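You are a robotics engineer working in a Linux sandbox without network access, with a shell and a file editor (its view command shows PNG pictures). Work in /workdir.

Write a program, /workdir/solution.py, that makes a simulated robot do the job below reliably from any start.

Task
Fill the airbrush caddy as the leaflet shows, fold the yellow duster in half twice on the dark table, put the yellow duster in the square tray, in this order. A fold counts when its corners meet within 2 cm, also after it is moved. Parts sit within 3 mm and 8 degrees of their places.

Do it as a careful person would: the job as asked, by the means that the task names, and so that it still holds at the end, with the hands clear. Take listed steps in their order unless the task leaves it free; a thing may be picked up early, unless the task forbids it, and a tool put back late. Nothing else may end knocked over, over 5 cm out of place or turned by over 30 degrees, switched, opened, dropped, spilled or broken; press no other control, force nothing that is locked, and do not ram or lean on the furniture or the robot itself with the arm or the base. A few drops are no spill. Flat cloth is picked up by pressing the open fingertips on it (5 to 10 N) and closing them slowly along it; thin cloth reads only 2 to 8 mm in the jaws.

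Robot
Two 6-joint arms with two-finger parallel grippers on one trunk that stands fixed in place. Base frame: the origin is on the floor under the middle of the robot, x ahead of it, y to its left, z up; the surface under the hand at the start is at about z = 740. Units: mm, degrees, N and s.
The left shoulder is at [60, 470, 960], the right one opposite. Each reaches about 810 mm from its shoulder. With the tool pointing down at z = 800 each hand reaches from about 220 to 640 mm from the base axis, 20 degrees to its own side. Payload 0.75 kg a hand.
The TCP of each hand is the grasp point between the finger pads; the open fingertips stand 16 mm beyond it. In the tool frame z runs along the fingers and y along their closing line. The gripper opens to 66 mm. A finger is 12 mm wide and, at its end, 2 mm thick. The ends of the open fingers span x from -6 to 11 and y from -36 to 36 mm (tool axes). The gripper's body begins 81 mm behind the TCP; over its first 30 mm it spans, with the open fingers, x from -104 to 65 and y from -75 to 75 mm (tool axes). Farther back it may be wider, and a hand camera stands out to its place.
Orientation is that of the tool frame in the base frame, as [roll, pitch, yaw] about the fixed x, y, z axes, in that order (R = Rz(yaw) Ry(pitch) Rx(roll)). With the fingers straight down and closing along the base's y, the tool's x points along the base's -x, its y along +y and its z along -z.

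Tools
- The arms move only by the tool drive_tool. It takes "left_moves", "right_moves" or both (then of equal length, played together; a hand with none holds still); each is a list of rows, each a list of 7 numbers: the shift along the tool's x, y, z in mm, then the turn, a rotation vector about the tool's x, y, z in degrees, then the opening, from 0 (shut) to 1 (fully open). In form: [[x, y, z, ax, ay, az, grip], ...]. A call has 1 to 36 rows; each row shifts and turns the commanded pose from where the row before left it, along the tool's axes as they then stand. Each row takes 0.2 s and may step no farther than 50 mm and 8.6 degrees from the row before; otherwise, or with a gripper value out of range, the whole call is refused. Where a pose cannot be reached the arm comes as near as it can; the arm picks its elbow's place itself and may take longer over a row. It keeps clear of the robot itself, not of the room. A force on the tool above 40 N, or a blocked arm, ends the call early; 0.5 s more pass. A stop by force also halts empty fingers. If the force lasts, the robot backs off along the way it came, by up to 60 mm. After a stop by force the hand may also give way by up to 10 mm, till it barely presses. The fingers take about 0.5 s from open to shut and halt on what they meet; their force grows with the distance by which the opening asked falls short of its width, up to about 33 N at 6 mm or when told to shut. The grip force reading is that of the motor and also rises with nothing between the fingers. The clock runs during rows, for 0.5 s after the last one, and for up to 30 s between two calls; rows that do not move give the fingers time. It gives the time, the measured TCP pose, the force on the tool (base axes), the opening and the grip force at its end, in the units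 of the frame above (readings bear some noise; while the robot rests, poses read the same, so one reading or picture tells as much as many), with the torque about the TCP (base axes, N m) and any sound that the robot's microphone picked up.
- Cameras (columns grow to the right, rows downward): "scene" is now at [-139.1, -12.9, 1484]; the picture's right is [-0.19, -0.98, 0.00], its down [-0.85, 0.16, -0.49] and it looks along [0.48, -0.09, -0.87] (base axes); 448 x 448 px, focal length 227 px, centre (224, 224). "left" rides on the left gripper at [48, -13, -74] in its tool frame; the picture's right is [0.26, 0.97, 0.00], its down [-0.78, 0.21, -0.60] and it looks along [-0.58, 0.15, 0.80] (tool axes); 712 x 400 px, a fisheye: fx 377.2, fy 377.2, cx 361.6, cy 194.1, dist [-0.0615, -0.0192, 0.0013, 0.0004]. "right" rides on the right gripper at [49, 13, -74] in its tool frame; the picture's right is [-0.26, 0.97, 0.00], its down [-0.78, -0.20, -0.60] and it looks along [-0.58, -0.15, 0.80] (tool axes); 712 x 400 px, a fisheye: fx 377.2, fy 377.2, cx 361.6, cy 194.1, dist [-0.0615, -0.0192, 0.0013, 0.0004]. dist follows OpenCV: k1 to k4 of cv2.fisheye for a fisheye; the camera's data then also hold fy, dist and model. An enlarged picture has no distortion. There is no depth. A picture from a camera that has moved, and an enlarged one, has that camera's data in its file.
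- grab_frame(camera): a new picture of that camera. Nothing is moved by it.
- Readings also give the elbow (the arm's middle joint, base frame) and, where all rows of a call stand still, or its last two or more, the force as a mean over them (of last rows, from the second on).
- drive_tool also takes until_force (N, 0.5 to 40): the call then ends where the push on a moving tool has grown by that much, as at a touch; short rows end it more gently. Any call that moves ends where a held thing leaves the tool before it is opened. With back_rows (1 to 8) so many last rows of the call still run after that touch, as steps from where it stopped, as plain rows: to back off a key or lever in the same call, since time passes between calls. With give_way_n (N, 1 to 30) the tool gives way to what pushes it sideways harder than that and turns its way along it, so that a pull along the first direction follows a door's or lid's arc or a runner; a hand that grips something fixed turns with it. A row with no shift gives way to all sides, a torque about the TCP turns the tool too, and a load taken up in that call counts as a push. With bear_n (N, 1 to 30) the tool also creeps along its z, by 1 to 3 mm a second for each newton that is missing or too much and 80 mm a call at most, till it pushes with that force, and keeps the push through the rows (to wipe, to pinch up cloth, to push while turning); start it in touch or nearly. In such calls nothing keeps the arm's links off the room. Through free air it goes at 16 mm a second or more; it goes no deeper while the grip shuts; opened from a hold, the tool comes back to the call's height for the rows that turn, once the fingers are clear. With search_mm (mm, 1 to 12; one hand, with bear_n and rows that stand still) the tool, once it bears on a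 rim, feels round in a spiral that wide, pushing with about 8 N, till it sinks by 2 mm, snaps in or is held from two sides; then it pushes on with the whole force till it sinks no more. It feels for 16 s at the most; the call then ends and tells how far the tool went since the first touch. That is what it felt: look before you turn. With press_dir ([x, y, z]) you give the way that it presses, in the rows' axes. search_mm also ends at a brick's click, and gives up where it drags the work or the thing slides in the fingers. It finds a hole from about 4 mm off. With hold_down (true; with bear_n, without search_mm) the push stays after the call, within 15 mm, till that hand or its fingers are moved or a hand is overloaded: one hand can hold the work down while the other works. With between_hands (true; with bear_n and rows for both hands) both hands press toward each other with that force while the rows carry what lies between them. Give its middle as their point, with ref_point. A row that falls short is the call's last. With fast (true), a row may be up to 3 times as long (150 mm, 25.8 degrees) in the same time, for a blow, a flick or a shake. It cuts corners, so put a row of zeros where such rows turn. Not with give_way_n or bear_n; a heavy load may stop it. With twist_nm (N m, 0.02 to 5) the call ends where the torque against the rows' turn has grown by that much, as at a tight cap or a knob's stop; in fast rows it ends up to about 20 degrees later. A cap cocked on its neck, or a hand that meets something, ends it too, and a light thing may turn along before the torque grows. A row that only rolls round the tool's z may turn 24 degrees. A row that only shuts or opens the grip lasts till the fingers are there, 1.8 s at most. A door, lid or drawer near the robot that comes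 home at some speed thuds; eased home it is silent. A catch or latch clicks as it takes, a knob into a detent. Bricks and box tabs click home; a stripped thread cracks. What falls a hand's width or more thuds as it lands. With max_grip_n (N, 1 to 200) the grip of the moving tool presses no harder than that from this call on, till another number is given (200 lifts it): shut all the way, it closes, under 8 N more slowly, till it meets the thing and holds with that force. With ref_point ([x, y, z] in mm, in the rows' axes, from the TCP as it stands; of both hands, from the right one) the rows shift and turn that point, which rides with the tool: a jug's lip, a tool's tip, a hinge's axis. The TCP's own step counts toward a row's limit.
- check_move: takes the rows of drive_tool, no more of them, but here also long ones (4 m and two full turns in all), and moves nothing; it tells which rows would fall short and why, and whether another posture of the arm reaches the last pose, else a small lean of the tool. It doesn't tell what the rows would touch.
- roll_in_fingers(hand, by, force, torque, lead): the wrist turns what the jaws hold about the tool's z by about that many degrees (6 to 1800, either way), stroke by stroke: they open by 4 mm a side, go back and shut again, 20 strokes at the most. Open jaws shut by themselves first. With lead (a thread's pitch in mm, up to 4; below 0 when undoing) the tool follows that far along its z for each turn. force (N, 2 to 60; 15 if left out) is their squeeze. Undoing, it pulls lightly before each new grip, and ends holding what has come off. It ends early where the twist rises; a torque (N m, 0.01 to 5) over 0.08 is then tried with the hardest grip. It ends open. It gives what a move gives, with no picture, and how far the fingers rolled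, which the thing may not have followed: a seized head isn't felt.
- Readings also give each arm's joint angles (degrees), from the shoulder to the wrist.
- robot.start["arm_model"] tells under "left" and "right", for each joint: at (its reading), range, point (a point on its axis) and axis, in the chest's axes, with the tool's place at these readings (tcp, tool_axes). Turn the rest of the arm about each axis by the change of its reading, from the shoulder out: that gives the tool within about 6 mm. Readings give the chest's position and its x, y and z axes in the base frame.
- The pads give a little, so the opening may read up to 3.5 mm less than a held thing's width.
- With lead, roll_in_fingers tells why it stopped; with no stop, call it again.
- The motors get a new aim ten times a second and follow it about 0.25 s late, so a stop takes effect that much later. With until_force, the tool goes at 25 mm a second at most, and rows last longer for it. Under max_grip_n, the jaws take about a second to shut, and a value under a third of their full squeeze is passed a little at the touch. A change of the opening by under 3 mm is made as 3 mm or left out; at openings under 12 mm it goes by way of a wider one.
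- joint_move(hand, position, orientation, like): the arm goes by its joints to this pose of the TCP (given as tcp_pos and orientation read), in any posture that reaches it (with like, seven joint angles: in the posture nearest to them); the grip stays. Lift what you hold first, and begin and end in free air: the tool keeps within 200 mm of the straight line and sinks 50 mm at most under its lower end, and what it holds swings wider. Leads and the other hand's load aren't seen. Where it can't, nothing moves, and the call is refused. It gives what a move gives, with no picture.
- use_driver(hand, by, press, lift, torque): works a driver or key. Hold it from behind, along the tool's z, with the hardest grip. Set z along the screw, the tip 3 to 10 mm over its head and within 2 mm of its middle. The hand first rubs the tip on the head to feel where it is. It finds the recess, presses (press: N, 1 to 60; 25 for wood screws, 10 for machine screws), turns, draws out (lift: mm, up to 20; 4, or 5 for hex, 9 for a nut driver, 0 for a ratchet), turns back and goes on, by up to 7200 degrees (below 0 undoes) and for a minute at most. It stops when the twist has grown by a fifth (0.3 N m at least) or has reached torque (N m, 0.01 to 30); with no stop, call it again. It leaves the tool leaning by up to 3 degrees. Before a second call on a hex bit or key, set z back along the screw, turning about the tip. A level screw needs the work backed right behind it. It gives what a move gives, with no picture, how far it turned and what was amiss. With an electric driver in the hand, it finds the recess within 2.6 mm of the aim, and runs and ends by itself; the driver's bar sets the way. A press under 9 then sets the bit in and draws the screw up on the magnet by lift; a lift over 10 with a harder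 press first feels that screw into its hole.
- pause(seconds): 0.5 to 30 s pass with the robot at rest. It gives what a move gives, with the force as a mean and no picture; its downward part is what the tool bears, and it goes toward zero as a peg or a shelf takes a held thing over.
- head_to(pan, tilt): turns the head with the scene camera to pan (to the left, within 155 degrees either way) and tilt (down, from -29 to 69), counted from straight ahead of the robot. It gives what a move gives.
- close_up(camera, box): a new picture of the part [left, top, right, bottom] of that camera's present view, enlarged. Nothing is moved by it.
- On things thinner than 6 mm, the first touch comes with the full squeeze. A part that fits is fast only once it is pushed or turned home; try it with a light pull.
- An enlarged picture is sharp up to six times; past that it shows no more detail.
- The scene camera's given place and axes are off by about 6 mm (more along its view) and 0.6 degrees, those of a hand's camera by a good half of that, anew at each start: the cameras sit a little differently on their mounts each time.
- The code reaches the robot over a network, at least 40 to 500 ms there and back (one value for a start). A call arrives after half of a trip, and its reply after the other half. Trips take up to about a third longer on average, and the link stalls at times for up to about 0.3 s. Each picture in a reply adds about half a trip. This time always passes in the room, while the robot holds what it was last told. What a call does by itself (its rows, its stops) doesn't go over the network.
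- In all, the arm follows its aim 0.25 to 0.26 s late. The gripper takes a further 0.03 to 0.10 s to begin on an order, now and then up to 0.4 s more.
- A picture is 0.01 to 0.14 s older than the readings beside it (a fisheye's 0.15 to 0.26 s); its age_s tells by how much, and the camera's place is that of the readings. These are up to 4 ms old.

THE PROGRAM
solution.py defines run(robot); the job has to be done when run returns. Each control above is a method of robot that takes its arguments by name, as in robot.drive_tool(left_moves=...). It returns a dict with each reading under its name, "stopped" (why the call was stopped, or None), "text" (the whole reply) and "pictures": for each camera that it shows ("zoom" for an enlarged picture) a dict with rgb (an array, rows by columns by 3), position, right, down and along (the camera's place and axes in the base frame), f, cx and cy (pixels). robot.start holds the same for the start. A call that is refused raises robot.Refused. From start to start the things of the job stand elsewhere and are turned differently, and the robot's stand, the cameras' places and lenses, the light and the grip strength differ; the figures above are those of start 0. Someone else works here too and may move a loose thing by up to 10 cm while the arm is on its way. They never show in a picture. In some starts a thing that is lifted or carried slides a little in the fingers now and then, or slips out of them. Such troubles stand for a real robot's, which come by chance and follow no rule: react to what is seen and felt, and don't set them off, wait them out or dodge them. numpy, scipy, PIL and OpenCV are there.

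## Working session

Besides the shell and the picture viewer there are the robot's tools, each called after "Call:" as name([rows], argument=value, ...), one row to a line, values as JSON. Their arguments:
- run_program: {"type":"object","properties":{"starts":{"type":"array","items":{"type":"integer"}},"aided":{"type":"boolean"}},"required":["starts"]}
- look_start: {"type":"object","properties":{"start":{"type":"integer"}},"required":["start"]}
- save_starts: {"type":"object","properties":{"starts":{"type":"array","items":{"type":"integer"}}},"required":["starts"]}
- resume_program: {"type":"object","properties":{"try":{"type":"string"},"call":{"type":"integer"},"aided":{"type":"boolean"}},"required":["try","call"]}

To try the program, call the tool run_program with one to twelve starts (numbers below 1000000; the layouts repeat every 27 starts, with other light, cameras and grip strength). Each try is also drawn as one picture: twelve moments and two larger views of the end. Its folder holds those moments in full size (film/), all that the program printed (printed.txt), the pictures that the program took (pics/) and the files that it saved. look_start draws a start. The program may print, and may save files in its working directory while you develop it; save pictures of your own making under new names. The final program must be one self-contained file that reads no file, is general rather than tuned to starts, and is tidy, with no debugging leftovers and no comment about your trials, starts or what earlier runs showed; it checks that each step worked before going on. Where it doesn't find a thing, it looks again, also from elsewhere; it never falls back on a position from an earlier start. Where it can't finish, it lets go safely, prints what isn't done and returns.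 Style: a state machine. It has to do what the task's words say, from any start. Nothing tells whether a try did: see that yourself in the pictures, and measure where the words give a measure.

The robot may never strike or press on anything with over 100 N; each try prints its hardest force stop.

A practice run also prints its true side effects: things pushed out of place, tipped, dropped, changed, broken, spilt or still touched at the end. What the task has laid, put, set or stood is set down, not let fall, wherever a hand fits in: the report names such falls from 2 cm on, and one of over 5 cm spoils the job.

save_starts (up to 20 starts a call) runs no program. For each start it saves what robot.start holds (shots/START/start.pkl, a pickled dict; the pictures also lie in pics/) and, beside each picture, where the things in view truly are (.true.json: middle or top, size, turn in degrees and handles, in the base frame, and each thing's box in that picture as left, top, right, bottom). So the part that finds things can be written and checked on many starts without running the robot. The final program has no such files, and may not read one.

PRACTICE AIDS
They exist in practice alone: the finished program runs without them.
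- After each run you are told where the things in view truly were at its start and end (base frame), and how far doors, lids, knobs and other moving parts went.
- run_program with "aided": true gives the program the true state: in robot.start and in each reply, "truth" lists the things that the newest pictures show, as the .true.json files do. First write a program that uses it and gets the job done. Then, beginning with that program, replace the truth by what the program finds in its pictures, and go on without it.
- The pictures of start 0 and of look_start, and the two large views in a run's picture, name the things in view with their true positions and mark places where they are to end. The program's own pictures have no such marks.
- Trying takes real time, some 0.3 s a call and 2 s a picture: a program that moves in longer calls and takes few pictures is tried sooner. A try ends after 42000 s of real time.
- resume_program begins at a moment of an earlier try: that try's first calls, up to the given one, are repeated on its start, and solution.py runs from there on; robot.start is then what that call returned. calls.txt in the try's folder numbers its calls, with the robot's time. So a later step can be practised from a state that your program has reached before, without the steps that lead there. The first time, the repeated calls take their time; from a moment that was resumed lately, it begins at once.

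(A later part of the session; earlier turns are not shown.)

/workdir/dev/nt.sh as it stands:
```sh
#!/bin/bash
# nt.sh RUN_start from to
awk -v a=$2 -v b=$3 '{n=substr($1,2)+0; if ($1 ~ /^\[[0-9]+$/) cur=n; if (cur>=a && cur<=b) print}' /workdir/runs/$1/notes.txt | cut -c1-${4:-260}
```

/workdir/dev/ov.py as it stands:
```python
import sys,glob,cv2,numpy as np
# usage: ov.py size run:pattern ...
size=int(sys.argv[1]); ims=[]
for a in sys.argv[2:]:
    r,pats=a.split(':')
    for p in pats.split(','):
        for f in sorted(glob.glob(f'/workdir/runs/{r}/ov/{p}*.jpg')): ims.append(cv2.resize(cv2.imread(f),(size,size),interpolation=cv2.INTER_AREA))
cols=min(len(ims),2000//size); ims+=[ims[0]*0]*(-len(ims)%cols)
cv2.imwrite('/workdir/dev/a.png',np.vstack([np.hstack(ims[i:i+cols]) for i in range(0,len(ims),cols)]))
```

View /workdir/dev/b.png

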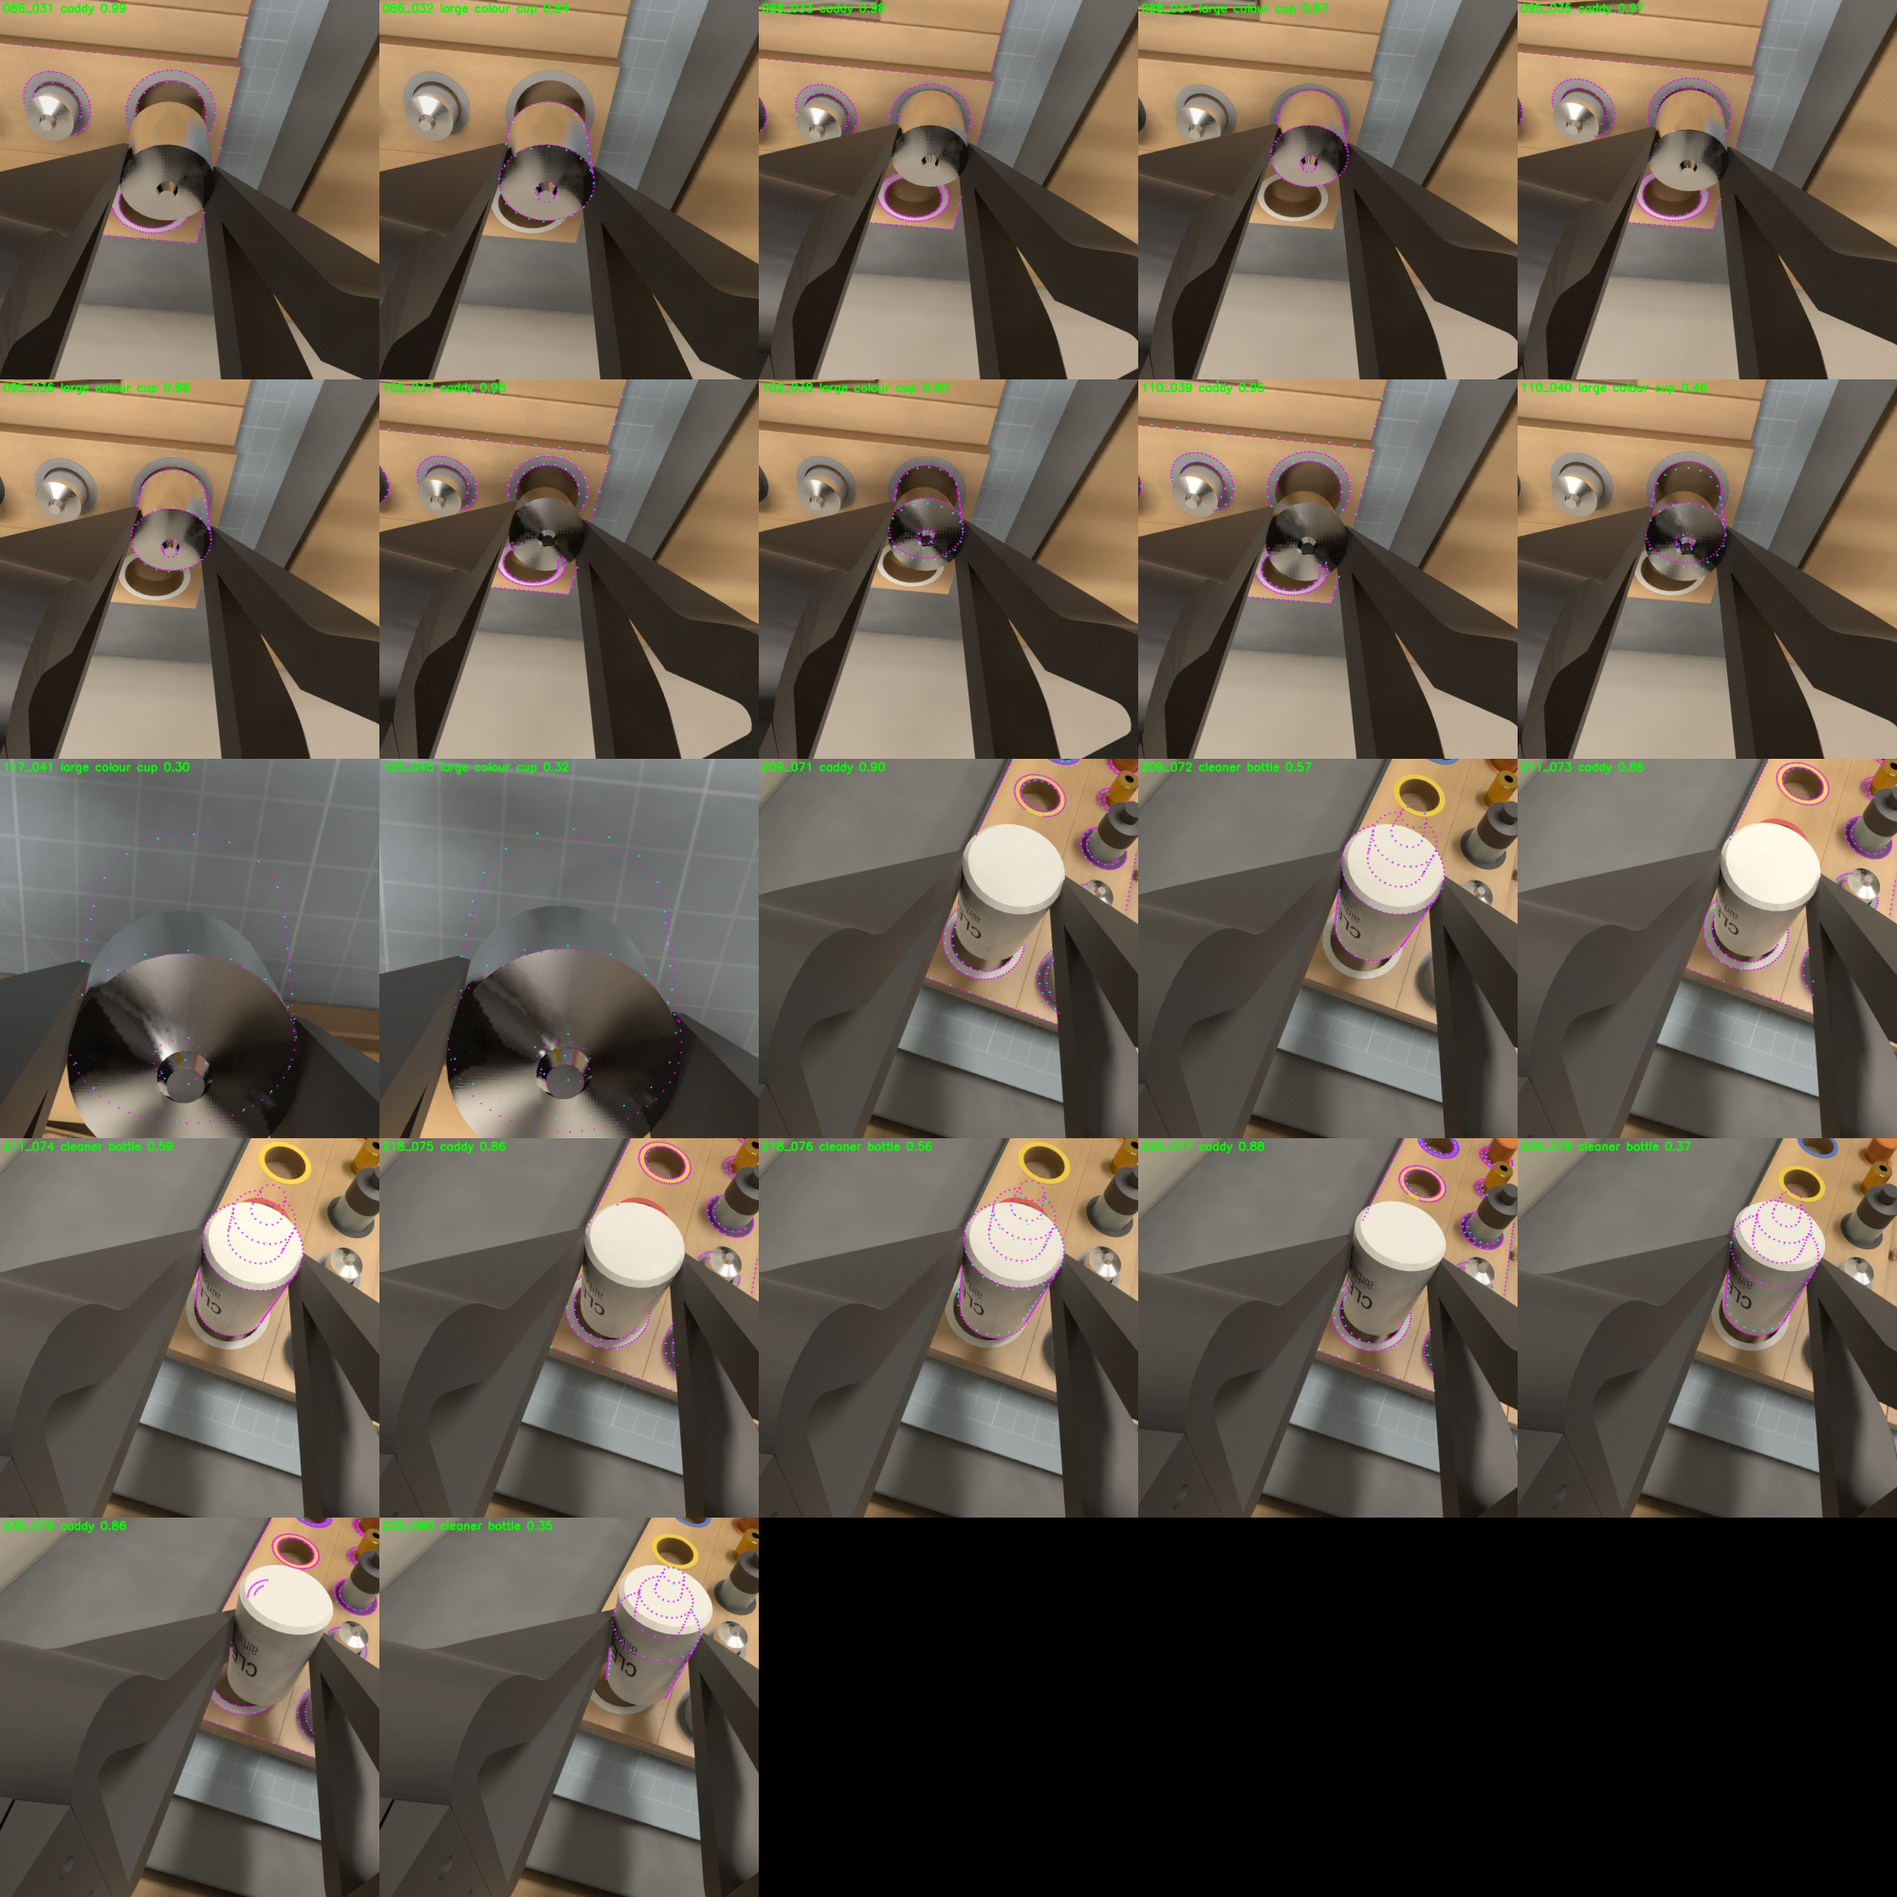

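```bash
cd /workdir; dev/nt.sh 023_start1083 140 315 200 | grep -v -E "^(left_|right_|time_s)" | grep -v "search caddy"
```

```text
[140 305s] at grasp 0.85 [ 0.44 -0.2   0.1 ]
[141 308s] closed 18.0 19.0 16.1
[143 312s]   search nozzle pot [-2.07 -1.32  2.88 -2.19  1.42  0.07] 0.73 82
[143 312s] in hand [ 1.99  2.43 -2.12 -1.72  1.58 -1.16] 0.73 18.0
[145 315s]   search nozzle pot [-0.07 -0.28 -0.07 -0.58  0.16 -0.02] 0.72 82
[145 315s] in hand [ 0.18  0.17  0.18 -0.3   0.49 -0.17] 0.72 18.0
[147 319s] over hole [ 0.05 -0.17 -0.13]
[148 321s] entered 6.78 [-1.15  0.5  -6.78] [-8.3  4.   1.8]
[149 322s] bottom 3.71 [-2.09  0.87 -3.71] [ 0.1 -0.8  6. ]
[151 324s]   search nozzle pot [-0.15 -0.51 -0.01 -1.14  0.28 -0.05] 0.78 82
[151 324s] in hand [ 0.37  0.32  0.21 -0.56  0.98 -0.33] 0.78 18.0
[155 331s] over hole [ 0.64 -0.06 -0.17]
[156 333s] entered 2.67 [ 1.68 -0.54 -2.67] [-12.3   6.6   2.5]
[157 334s] bottom 2.53 [-0.21  0.86 -2.53] [-5.   2.1  8.3]
[160 339s]   search nozzle pot [ 0.14  0.16  1.46  0.25 -1.54 -0.11] 0.6 63
[160 339s]   merit 0.32 [0.25 0.88 0.64] [ 5.08 -0.06 -0.03]
[160 339s] TROUBLE fill the nozzle pot is not where it was expected
[160 339s] STATE free_hands
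[163 349s]   search nozzle pot [-0.45 -0.1  -0.8   0.4   0.92  0.  ] 0.51 59
[163 349s]   seated nozzle pot 0.31 [0.85 1.  ]
[165 354s]   search nozzle pot [-0.45 -0.2  -0.36  0.17  1.18  0.  ] 0.53 57
[165 354s]   seated nozzle pot 0.57 [0.45 1.18]
[167 360s]   search nozzle pot [-0.59 -0.16 -0.52  0.7   0.69  0.  ] 0.47 59
[167 360s]   seated nozzle pot None None
[167 360s] STATE survey
[175 368s]   found nozzle pot [593.24  73.89 781.27] [ 0.66 -0.75 -0.07] 0.9 [0.67 0.85 0.09] rival 0.9
[175 368s] FIND 7 of 7 [] 8 s
[175 368s] STATE fill
[177 385s]   found nozzle pot [593.83  75.95 780.64] [ 0.5  -0.87 -0.01] 0.81 [0.59 0.82 0.11] rival 0.8
[177 385s] FIND 1 of 1 [] 0 s
[177 385s] TROUBLE fill no way to take the nozzle pot
[177 385s] STATE free_hands
[178 389s] STATE survey
[186 395s]   found nozzle pot [593.41  73.86 781.16] [-0.64  0.76  0.06] 0.9 [0.67 0.85 0.09] rival 0.89
[186 395s] FIND 7 of 7 [] 7 s
[186 395s] STATE fill
[188 412s]   found nozzle pot [593.5   75.78 781.09] [-0.53  0.84  0.06] 0.83 [0.6  0.82 0.11] rival 0.81
[188 412s] FIND 1 of 1 [] 0 s
[188 412s] PLAN nozzle pot left False 14.21 19.0 [ 0.24 -0.38 -0.89] [442.13 258.76 750.  ] [ 33.04  59.87  47.6   12.11  49.49 145.63] [  10.84   61.66   62.94   39.87  100.51 -141.94]
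[190 422s]   search nozzle pot [ 4.37 -0.75  0.55 -1.41  1.1  -0.79] 0.54 76
[190 422s]   merit 0.7 [0.31 0.78 0.2 ] [ 5.18 -0.06 -0.03]
[193 426s]   search nozzle pot [ 0.65 -0.7  -1.06 -0.92 -0.03 -0.08] 0.52 76
[193 426s]   merit 0.64 [0.25 0.77 0.2 ] [ 5.13 -0.06 -0.03]
[194 428s] at grasp 1.48 [ 0.29  0.23 -1.05]
[195 431s] closed 17.7 19.0 16.7
[198 445s]   search nozzle pot [ 0.24  0.23 -0.12 -0.58 -0.79 -0.03] 0.61 61
[198 445s] in hand [ 0.27 -0.02 -0.23 -0.45  0.22  0.84] 0.61 17.3
[200 447s]   search nozzle pot [ 0.3   0.21 -0.14  0.75 -0.74 -0.  ] 0.63 62
[200 447s] in hand [ 0.31  0.03 -0.25  0.04  1.05 -0.09] 0.63 17.3
[202 451s] set down 0.35 [ 0.05 -0.12 -0.35]
[205 455s]   search nozzle pot [-3.52 -3.23  7.14 -0.82  0.63 -0.04] 0.59 76
[205 455s]   merit 0.44 [0.36 0.32 0.21] [ 5.18 -0.06 -0.03]
[205 455s] RESULT nozzle pot [238.87   0.53]
[205 455s] STATE recheck
[205 455s] STATE fill
[205 455s] PLAN nozzle pot left True 4.06 19.0 [-0.36  0.2  -0.91] [597.38  77.17 759.  ] [29.62 49.7  67.53 -2.39 87.84 -2.73] [ 34.54  63.02  39.67   5.38  55.02 159.  ]
[207 465s]   search nozzle pot [-0.11  0.66  1.14  0.98 -0.52  0.15] 0.43 87
[207 465s]   merit None None [ 5.03 -0.06 -0.03]
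[207 465s] TROUBLE fill the nozzle pot is not where it was expected
[207 465s] STATE free_hands
[208 467s] STATE survey
[216 473s]   found nozzle pot [439.54 260.39 760.07] [-0.82 -0.57 -0.06] 1.33 [0.88 0.8  0.  ] rival 1.31
[216 473s] FIND 7 of 7 [] 8 s
[216 473s] STATE fill
[218 489s]   found nozzle pot [440.19 262.74 759.59] [-0.83 -0.56  0.01] 1.15 [0.72 0.92 0.01] rival 1.12
[218 489s] FIND 1 of 1 [] 0 s
[218 489s] PLAN nozzle pot left True 14.61 19.0 [ 0.58  0.35 -0.74] [597.38  77.17 759.  ] [ 48.38  35.74 110.87 -68.67  48.16 134.39] [ 46.11  59.23  58.32 -57.67  40.79 -99.16]
[220 497s]   search nozzle pot [-0.73 -2.26 -2.17 -0.26 -0.18  1.99] 1.0 72
[220 497s]   merit 1.45 [0.94 0.82 0.02] [ 5.03 -0.06 -0.03]
[223 501s]   search nozzle pot [-0.41 -0.34 -0.3  -0.06 -0.01  0.06] 0.92 93
[223 501s]   merit 1.39 [0.94 0.65 0.01] [ 4.93 -0.06 -0.03]
[224 504s] at grasp 2.04 [-0.5  -0.22 -0.79]
[225 506s] closed 17.7 19.0 16.6
[228 519s]   search nozzle pot [-0.33 -0.27 -4.08  0.71  3.65 -0.1 ] 0.71 67
[228 519s] in hand [-3.18  0.26  2.57  0.44 -3.65  0.6 ] 0.71 17.7
[230 521s]   search nozzle pot [-0.07  0.02  0.02 -0.04  0.04  0.  ] 0.75 67
[230 521s] in hand [-0.03 -0.02 -0.07 -0.02 -0.04 -0.03] 0.75 17.7
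[234 528s] over hole [ 0.82 -1.56  2.12]
[235 530s] entered 6.12 [-0.23 -0.03 -6.12] [-3.8  4.7  3.2]
[236 532s] bottom -0.28 [-0.44 -0.29  0.28] [-2.8  4.3  4.9]
[239 536s]   search nozzle pot [-0.88  0.61  0.13 -0.01  1.09  0.03] 0.95 60
[239 536s]   merit 1.17 [0.93 0.89 0.41] [ 5.13 -0.06 -0.03]
[239 536s] RESULT nozzle pot [0.81 1.08]
[239 536s] STATE recheck
[239 536s] STATE fill
[239 536s] PLAN brass hose coupler left True 2.06 14.0 [-0.32  0.2  -0.93] [597.33 115.17 759.  ] [37.12 51.05 65.03 -0.72 86.73  4.39] [  38.74   60.02   45.98  -20.41   56.42 -135.87]
[242 547s]   search brass hose coupler [ 3.8   1.41  0.56  1.33 -2.32 -0.61] 0.57 98
[242 547s]   merit 1.24 [0.89 0.5  0.  ] [ 5.08 -0.06 -0.03]
[245 551s]   search brass hose coupler [ 0.23  0.98  0.46  1.83 -0.82  0.34] 0.55 98
[245 551s]   merit 1.24 [0.83 0.59 0.01] [ 4.98 -0.06 -0.03]
[248 556s] at grasp 0.82 [ 0.26 -0.2   0.38]
[249 559s] closed 12.6 14.0 16.5
[252 569s]   search brass hose coupler [-0.7  -1.32 -0.85 -2.48  1.17  0.07] 0.71 73
[252 569s] in hand [-0.99  1.33  0.48 -2.24 -1.19 -1.05] 0.71 12.6
[254 572s]   search brass hose coupler [ 0.13  0.01  0.15 -0.13 -0.31 -0.02] 0.85 74
[254 572s] in hand [ 0.18 -0.01 -0.08 -0.12  0.31 -0.05] 0.85 12.6
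[258 578s] over hole [ 0.37 -0.27  0.43]
[259 580s] entered 10.96 [ -2.7    1.76 -10.96] [-9.6  7.3  4.5]
[261 582s]   search brass hose coupler [-0.99 -0.28  0.3  -0.67  1.65  0.11] 0.86 85
[261 582s] in hand [-0.77  0.26 -0.7  -0.6  -1.66 -0.29] 0.86 12.6
[265 589s] over hole [-0.64  0.5   3.52]
[266 590s] entered 10.99 [ -1.15   0.68 -10.99] [-3.4  1.7  7.3]
[267 596s] STOPPED stopped in row 4 (left hand): it sank and bears again, or is held from two sides; the commanded pose is now the measured one
[267 596s] searched 3.61 [ 5.99  0.65 -3.61] time_s: 596.0
[268 598s] bottom 3.22 [ 1.69  2.19 -3.22] [-14.8  10.2   9.8]
[270 599s]   search brass hose coupler [-0.44  0.17 -0.21 -0.34  0.46  0.03] 0.75 69
[270 599s] in hand [-0.5  -0.15 -0.   -0.31 -0.46 -0.15] 0.75 12.6
[272 603s] over hole [ 0.28  0.31 -0.39]
[273 605s] entered 4.27 [ 1.3  -0.22 -4.27] [-1.5 -1.2  3. ]
[274 607s] bottom 5.4 [-2.15  3.32 -5.4 ] [-0.2 -1.6  6.4]
[276 608s]   search brass hose coupler [ 0.8   0.37 -0.24 -0.03 -0.61 -0.06] 0.78 55
[276 608s] in hand [ 0.6  -0.35  0.6  -0.03  0.62  0.  ] 0.78 12.6
[277 611s] over hole [ 0.09 -0.23  0.31]
[278 613s] entered 4.08 [ 0.91 -1.4  -4.08] [-0.7  1.2  1.8]
[279 614s] bottom 3.97 [-0.57  1.96 -3.97] [-5.4  5.3  4.6]
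[279 614s] TROUBLE fill the brass hose coupler does not go into its place
[279 614s] STATE free_hands
[283 625s]   search brass hose coupler [-0.17  0.1   3.21 -0.22 -0.76  0.05] 0.69 37
[283 625s] in hand [ 1.56 -0.25 -2.81 -0.29 -0.73 -0.14] 0.69 12.6
[285 628s]   search brass hose coupler [-0.07 -0.06  0.43 -0.01 -0.1   0.01] 0.63 38
[285 628s] in hand [ 0.21 -0.12 -0.37 -0.05 -0.09 -0.03] 0.63 12.6
[289 634s] set down 0.13 [-0.41  0.29 -0.13]
[292 639s]   search brass hose coupler [ 1.52  0.86 -0.35  0.95 -2.31  1.17] 0.52 86
[292 639s]   merit 0.26 [0.2  0.38 0.29] [ 5.08 -0.06 -0.03]
[292 639s] TROUBLE free_hands the brass hose coupler is not where it was expected
[292 639s] STATE free_hands
[293 642s] STATE survey
[301 648s]   found brass hose coupler [371.49 171.79 757.56] [ 0.88 -0.47 -0.05] 1.11 [0.7  0.72 0.03] rival 1.08
[301 648s]   found cleaner bottle [338.3  -51.33 776.4 ] [-0.37  0.06  0.93] 1.09 [0.69 0.88 0.06] rival 0.81
[301 648s] FIND 6 of 6 [] 7 s
[301 648s] STATE fill
[303 664s]   found brass hose coupler [372.67 173.97 757.03] [ 0.87 -0.49  0.  ] 1.25 [0.82 0.8  0.02] rival 1.17
[303 664s] FIND 1 of 1 [] 0 s
[303 664s] TROUBLE fill no way to take the brass hose coupler
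[303 664s] STATE free_hands
[304 668s] STATE survey
[312 674s]   found brass hose coupler [372.28 171.35 758.16] [-0.87  0.48  0.1 ] 1.12 [0.69 0.73 0.  ] rival 1.1
[312 674s]   found cleaner bottle [338.29 -51.34 776.41] [-0.37  0.06  0.93] 1.09 [0.69 0.88 0.06] rival 0.82
[312 674s] FIND 6 of 6 [] 7 s
[312 674s] STATE fill
[314 689s]   found brass hose coupler [372.75 174.15 757.01] [ 0.87 -0.49 -0.  ] 1.25 [0.81 0.8  0.01] rival 1.15
[314 689s] FIND 1 of 1 [] 0 s
[314 689s] TROUBLE fill no way to take the brass hose coupler
[314 689s] STATE free_hands
[315 693s] STATE survey
```

```bash
cd /workdir; dev/nt.sh 023_start1228 0 12 200; dev/nt.sh 023_start1228 128 185 200; echo; dev/nt.sh 023_start1259 0 50 220; dev/nt.sh 023_start1259 85 162 220 | grep -v "search caddy"; echo; dev/nt.sh 023_start1294 0 20 220
```

```text
[0 0s] WALL start 00:39:54
[0 0s] P {'gap': -5, 'opening': 32, 'inset': 23}
[0 0s] STATE survey
[9 5s] caddy match 0.80772877
[9 5s]   found small colour cup [401.86  78.4  753.62] [ 0.01 -0.02  1.  ] 1.14 [0.64 0.72 0.  ] rival 1.04
[9 5s]   found airbrush [379.63 280.43 756.49] [0.01 0.01 1.  ] 1.06 [0.74 0.51 0.03] rival 0.91
[9 5s] FIND 11 of 12 ['nozzle pot'] 24 s
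[9 5s] STATE seek
[130 237s] over hole [-0.18 -0.71  3.15]
[131 239s] entered 6.47 [-0.43  0.67 -6.47] [-5.8  3.2  1.5]
[132 240s] bottom -0.17 [-1.08  0.68  0.17] [ 2.8 -0.7  2.9]
[135 244s]   search needle oil bottle [ 1.8  -0.42 -0.53  0.72 -0.69  0.01] 0.74 92
[135 244s]   merit 1.2 [0.81 0.96 0.19] [ 4.91 -0.02  0.01]
[135 244s] RESULT needle oil bottle [1.43 0.98]
[135 244s] STATE recheck
[135 244s] STATE fill
[137 247s] FIND 0 of 1 ['nozzle pot'] 0 s
[139 251s] FIND 0 of 1 ['nozzle pot'] 0 s
[141 256s] FIND 0 of 1 ['nozzle pot'] 0 s
[141 256s] TROUBLE fill the nozzle pot is not where it was seen
[141 256s] STATE free_hands
[141 256s] STATE survey
[149 263s]   search caddy [ 0.07 -0.14  0.07 -0.   -0.03 -0.07] 0.99 616
[149 263s]   found nozzle pot [638.8  326.79 780.8 ] [0.02 1.   0.03] 0.67 [0.69 0.35 0.04] rival 0.64
[149 263s] FIND 7 of 7 [] 7 s
[149 263s] STATE fill
[151 276s] FIND 0 of 1 ['nozzle pot'] 0 s
[153 280s]   found nozzle pot [605.67 238.4  786.97] [-0.22  0.39  0.89] 0.66 [0.64 0.36 0.  ] rival 0.3
[153 280s] FIND 1 of 1 [] 0 s
[155 286s] FIND 0 of 1 ['nozzle pot'] 0 s
[155 286s] TROUBLE fill the nozzle pot is not where it was seen
[155 286s] STATE free_hands
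[155 286s] STATE survey
[163 292s]   search caddy [ 0.08 -0.1   0.06 -0.   -0.03 -0.07] 0.99 580
[163 292s]   found nozzle pot [638.95 327.06 780.7 ] [0.03 1.   0.02] 0.67 [0.68 0.35 0.04] rival 0.65
[163 292s] FIND 7 of 7 [] 8 s
[163 292s] STATE fill
[165 305s] FIND 0 of 1 ['nozzle pot'] 0 s
[167 309s]   found nozzle pot [601.88 239.95 780.68] [-0.86  0.51  0.02] 0.64 [0.49 0.54 0.  ] rival 0.61
[167 309s] FIND 1 of 1 [] 0 s
[169 315s] FIND 0 of 1 ['nozzle pot'] 0 s
[169 315s] TROUBLE fill the nozzle pot is not where it was seen
[169 315s] STATE free_hands
[169 315s] STATE survey
[177 321s]   search caddy [ 0.07 -0.09  0.07 -0.   -0.03 -0.07] 0.99 578
[177 321s]   found nozzle pot [638.81 326.87 780.68] [0.02 1.   0.02] 0.68 [0.69 0.35 0.04] rival 0.63
[177 321s] FIND 7 of 7 [] 7 s
[177 321s] STATE fill
[179 334s] FIND 0 of 1 ['nozzle pot'] 0 s
[181 338s]   found nozzle pot [601.66 239.86 780.7 ] [ 0.86 -0.51 -0.02] 0.61 [0.5  0.5  0.03] rival 0.49
[181 338s] FIND 1 of 1 [] 0 s
[183 344s] FIND 0 of 1 ['nozzle pot'] 0 s
[183 344s] TROUBLE fill the nozzle pot is not where it was seen
[183 344s] STATE free_hands
[183 344s] STATE survey

[0 0s] WALL start 00:39:04
[0 0s] P {'gap': -3, 'opening': 37, 'inset': 23}
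[0 0s] STATE survey
[9 6s] caddy match 0.7998807
[9 6s]   found airbrush [365.71 493.22 747.26] [-0.27  0.02  0.96] 1.04 [0.73 0.6  0.12] rival 0.9
[9 6s]   found brass hose coupler [376.24 160.13 747.99] [-0.11 -0.99 -0.09] 0.95 [0.63 0.59 0.02] rival 0.87
[9 6s] FIND 11 of 12 ['small colour cup'] 26 s
[9 6s] STATE seek
[16 40s]   found small colour cup [ 619.64 -164.98  748.91] [ 0.09  0.99 -0.06] 0.62 [0.41 0.8  0.33] rival 0.54
[16 40s] FIND 1 of 1 [] 2 s
[16 40s] STATE fill
[18 48s]   search fingertips [-4.58 -2.37  0.97  0.05 -0.27 -0.06] 1.0 148
[19 48s]   search caddy [ 2.19 -2.46  6.03 -3.86 -2.47  3.02] 1.0 900
[19 48s] calibrate left 1 True [ 5.14 -0.12 -0.05] [ 1.18  0.8  -0.87 -2.84  3.13 -1.16]
[21 57s]   search caddy [-0.04 -2.12  0.55 -0.33 -0.22  0.11] 0.99 794
[21 57s] calibrate left 2 True [ 5.1  -0.12 -0.05] [ 1.02  0.7  -0.75 -2.77  3.24 -1.44]
[24 66s]   search caddy [ 3.85 -0.41  2.19 -0.27 -0.4   0.04] 1.0 819
[24 66s] calibrate left 3 True [ 5.2  -0.12 -0.05] [ 0.83  0.5   0.09 -2.76  2.89 -1.64]
[27 76s]   found airbrush [365.68 491.79 748.36] [ 0.04  0.06 -1.  ] 0.8 [0.6  0.68 0.28] rival 0.74
[27 76s] FIND 1 of 1 [] 5 s
[27 76s] TROUBLE fill no way to take the airbrush
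[27 76s] STATE free_hands
[27 76s] STATE survey
[35 88s]   search caddy [-0.06 -0.03  0.07 -0.   -0.04  0.01] 0.99 675
[35 88s]   found airbrush [365.8  493.31 747.15] [-0.27  0.03  0.96] 1.05 [0.71 0.62 0.1 ] rival 0.89
[35 88s]   found brass hose coupler [375.41 159.95 748.17] [ 0.04 -0.99 -0.1 ] 0.99 [0.65 0.62 0.02] rival 0.86
[35 88s]   found small colour cup [625.88 510.72 749.13] [-0.04  1.    0.06] 0.68 [0.51 0.55 0.2 ] rival 0.7
[35 88s] FIND 12 of 12 [] 21 s
[35 88s] STATE fill
[37 115s]   found airbrush [365.97 495.64 747.83] [-0.34  0.05  0.94] 1.0 [0.77 0.71 0.27] rival 0.85
[37 115s] FIND 1 of 1 [] 5 s
[37 115s] PLAN airbrush left False 11.76 12.6 [-0.   -0.03 -1.  ] [521.54 252.91 758.38] [ -9.11  18.9  132.75   6.99  25.41  77.14] [ 22.51  44.45  77.8    7.5   57.41 -37.38]
[39 125s]   search airbrush [ 1.71 -1.57 -0.48  0.97 -3.42  1.3 ] 0.78 281
[39 125s]   merit 1.11 [0.72 0.7  0.15] [ 5.15 -0.12 -0.05]
[43 130s]   search airbrush [-0.36 -0.18 -0.6  -0.67  3.01 -0.52] 0.79 285
[43 130s]   merit 1.06 [0.73 0.72 0.24] [ 5.1  -0.12 -0.05]
[46 135s] at grasp 4.29 [0.29 0.52 0.69]
[47 138s] closed 12.2 12.6 16.9
[50 148s]   search airbrush [ 0.46 -0.73 -1.   -0.58 -0.81 -0.42] 0.67 300
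[50 148s] in hand [-0.87  0.14  0.98 -0.44 -0.86  0.5 ] 0.67 12.2
[85 208s] at grasp 1.72 [ 0.17 -0.63  0.07]
[86 210s] closed 19.8 21.0 18.0
[88 214s]   search moisture trap [ 0.07 -0.2   0.38 -0.21  0.18  0.01] 0.99 146
[88 214s] in hand [-0.15 -0.19 -0.36  0.23  0.14 -0.04] 0.99 19.8
[90 216s]   search moisture trap [-0.    0.    0.04  0.01 -0.02 -0.  ] 0.98 146
[90 216s] in hand [-0.    0.   -0.04 -0.01 -0.01  0.  ] 0.98 19.8
[94 222s] over hole [-1.86  1.55 -1.3 ]
[95 224s] entered 10.06 [ -1.93   1.   -10.06] [ 5.9 -1.5  9.9]
[97 226s]   search moisture trap [ 0.37 -0.07  0.02 -0.11 -0.65 -0.  ] 0.98 146
[97 226s] in hand [-0.38 -0.    0.03 -0.01 -0.66  0.  ] 0.98 19.8
[101 232s] over hole [ 3.78 -2.47  2.9 ]
[102 234s] entered 5.84 [-1.37  0.49 -5.84] [-0.8  1.3  2.7]
[103 235s] bottom -1.36 [-0.2   0.44  1.36] [-5.2  2.   5.7]
[106 240s]   search moisture trap [-0.51 -0.15 -0.35  0.02  0.13 -0.22] 0.93 131
[106 240s]   merit 1.23 [0.83 0.87 0.18] [ 5.   -0.12 -0.05]
[106 240s] RESULT moisture trap [0.52 0.13]
[106 240s] STATE recheck
[106 240s] STATE fill
[108 243s]   found small colour cup [628.6  513.72 748.46] [-0.03  1.    0.  ] 0.88 [0.64 0.61 0.14] rival 0.71
[108 243s] FIND 1 of 1 [] 0 s
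[108 243s] PLAN small colour cup left False 15.92 17.0 [-0.04 -0.5  -0.87] [481.49 212.96 750.  ] [-17.02  66.91  40.79  31.19  81.33  72.15] [ 49.66  63.13  60.39 -45.5   92.   135.79]
[110 250s]   search small colour cup [ 3.85 -0.78 -0.34 -0.25 -0.1  -0.93] 0.56 79
[110 250s]   merit 0.84 [0.52 0.67 0.21] [ 5.15 -0.12 -0.05]
[112 252s]   search small colour cup [ 0.74 -0.29  0.36  0.05 -0.03 -0.34] 0.51 81
[112 252s]   merit 0.61 [0.42 0.65 0.37] [ 5.15 -0.12 -0.05]
[117 260s] TEXT left hand out of reach, approached as far as the arm can: row 2 (row 2: joint 2 at its end (1 is at the shoulder); short by 8.0 mm and 1.0 degrees)
[117 260s] TROUBLE fill the move was stopped: a pose was not reached
[117 260s] STATE free_hands
[118 264s] STATE survey
[127 271s]   found brass hose coupler [375.7  160.23 747.83] [ 0.02 -1.   -0.07] 0.98 [0.64 0.63 0.02] rival 0.79
[127 271s]   found small colour cup [612.43 502.71 755.12] [ 0.44 -0.    0.9 ] 0.66 [0.43 0.61 0.17] rival 0.65
[127 271s] FIND 10 of 10 [] 11 s
[127 271s] STATE fill
[129 288s]   found small colour cup [601.27 451.38 771.88] [ 1.    0.04 -0.06] 1.02 [0.59 0.86 0.03] rival 0.91
[129 288s] FIND 1 of 1 [] 1 s
[131 293s]   found small colour cup [693.44 502.44 748.79] [ 0.87 -0.5  -0.04] 1.04 [0.79 1.   0.27] rival 0.68
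[131 293s] FIND 1 of 1 [] 1 s
[133 300s]   found small colour cup [629.31 511.17 753.62] [-0.02  0.02  1.  ] 0.68 [0.32 0.54 0.02] rival 0.41
[133 300s] FIND 1 of 1 [] 0 s
[133 300s] PLAN small colour cup left True 1.97 17.0 [ 0.02 -0.02 -1.  ] [656.72 387.93 759.  ] [-6.35 54.95 56.68  4.14 64.26 -4.37] [  6.61  62.79  37.18   3.    76.68 -61.03]
[135 305s]   search small colour cup [ 0.19  0.06 -0.22 -0.11  0.28 -0.  ] 0.33 104
[135 305s]   merit None None [ 5.1  -0.12 -0.05]
[135 305s] TROUBLE fill the small colour cup is not where it was expected
[135 305s] STATE free_hands
[136 308s] STATE survey
[144 313s]   found brass hose coupler [375.54 160.06 748.  ] [ 0.03 -1.   -0.09] 1.0 [0.66 0.62 0.02] rival 0.99
[144 313s]   found small colour cup [615.74 507.89 753.52] [ 0. -0.  1.] 0.63 [0.29 0.61 0.13] rival 0.66
[144 313s] FIND 10 of 10 [] 11 s
[144 313s] STATE fill
[144 313s] PLAN small colour cup left True 1.17 17.0 [-0.  0. -1.] [656.72 387.93 759.  ] [-5.65 52.51 61.59  2.77 62.64 -3.15] [  6.61  62.78  37.19   3.    76.67 -61.03]
[146 331s]   search small colour cup [ 1.25  0.16 -2.33 -0.5  -0.8  -0.01] 0.41 105
[146 331s]   merit None None [ 5.05 -0.12 -0.05]
[146 331s] TROUBLE fill the small colour cup is not where it was expected
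[146 331s] STATE free_hands
[147 334s] STATE survey
[155 339s]   found brass hose coupler [375.75 160.34 747.75] [ 0.02 -1.   -0.07] 1.02 [0.68 0.62 0.02] rival 0.89
[155 339s]   found small colour cup [613.08 502.33 755.08] [0.42 0.01 0.91] 0.67 [0.4  0.62 0.12] rival 0.7
[155 339s] FIND 10 of 10 [] 12 s
[155 339s] STATE fill
[157 358s]   found small colour cup [633.08 453.6  778.64] [ 1.    0.03 -0.02] 0.83 [0.52 0.8  0.06] rival 0.7
[157 358s] FIND 1 of 1 [] 1 s
[159 363s]   found small colour cup [624.99 513.12 755.03] [-0.27 -0.28  0.92] 0.7 [0.36 0.65 0.04] rival 0.66
[159 363s] FIND 1 of 1 [] 1 s
[159 363s] PLAN small colour cup left True 4.22 17.0 [ 0.27  0.28 -0.92] [656.72 387.93 759.  ] [   0.53   43.84   82.93  -23.71   37.02 -112.32] [  6.61  62.78  37.19   3.    76.67 -61.03]
[161 370s]   search small colour cup [ 4.19 -2.39 -5.02  0.29  0.65  1.07] 0.46 103
[161 370s]   merit None None [ 4.8  -0.12 -0.05]
[161 370s] TROUBLE fill the small colour cup is not where it was expected
[161 370s] STATE free_hands
[162 373s] STATE survey

[0 0s] WALL start 00:39:01
[0 0s] P {'gap': -5, 'opening': 37, 'inset': 23}
[0 0s] STATE survey
[9 6s] caddy match 0.76348966
[9 6s]   found green paint bottle [425.58 427.73 752.11] [ 0.13  0.99 -0.02] 1.19 [0.75 0.79 0.02] rival 0.83
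[9 6s]   found airbrush [325.24 326.51 746.61] [-0.02 -0.02 -1.  ] 1.07 [0.74 0.62 0.12] rival 0.97
[9 6s] FIND 12 of 12 [] 26 s
[9 6s] STATE fill
[11 40s]   search fingertips [-2.68  1.25 -3.92  0.03 -0.22 -0.1 ] 1.0 148
[12 40s]   search caddy [-13.5   -2.46   1.31   0.07   0.09  -4.94] 0.98 955
[12 40s] calibrate left 1 True [ 5.25 -0.04  0.  ] [-0.68  0.88 -1.23 -0.52  0.3   4.15]
[14 47s]   search caddy [-0.75 -1.95 -1.29 -0.34  0.02 -0.22] 0.99 805
[14 47s] calibrate left 2 True [ 5.22 -0.03 -0.01] [-0.73  0.76 -1.07 -0.69  0.49  4.24]
[17 56s]   search caddy [1.99 2.59 1.11 0.77 0.07 0.32] 1.0 818
[17 56s] calibrate left 3 True [ 5.27 -0.03 -0.01] [-0.48  0.42 -0.27 -0.59 -0.12  4.51]
[19 64s]   found airbrush [324.26 323.19 745.94] [-0.02  0.   -1.  ] 1.11 [0.78 0.68 0.19] rival 0.95
[19 64s] FIND 1 of 1 [] 5 s
[19 64s] TROUBLE fill no way to take the airbrush
[19 64s] STATE free_hands
[19 64s] STATE survey
```

```bash
cd /workdir/dev; python ov.py 400 023_start1083:13,143,145,151,160,252,254,261,270,276,283; cp a.png b.png
```

```text
(no output)
```

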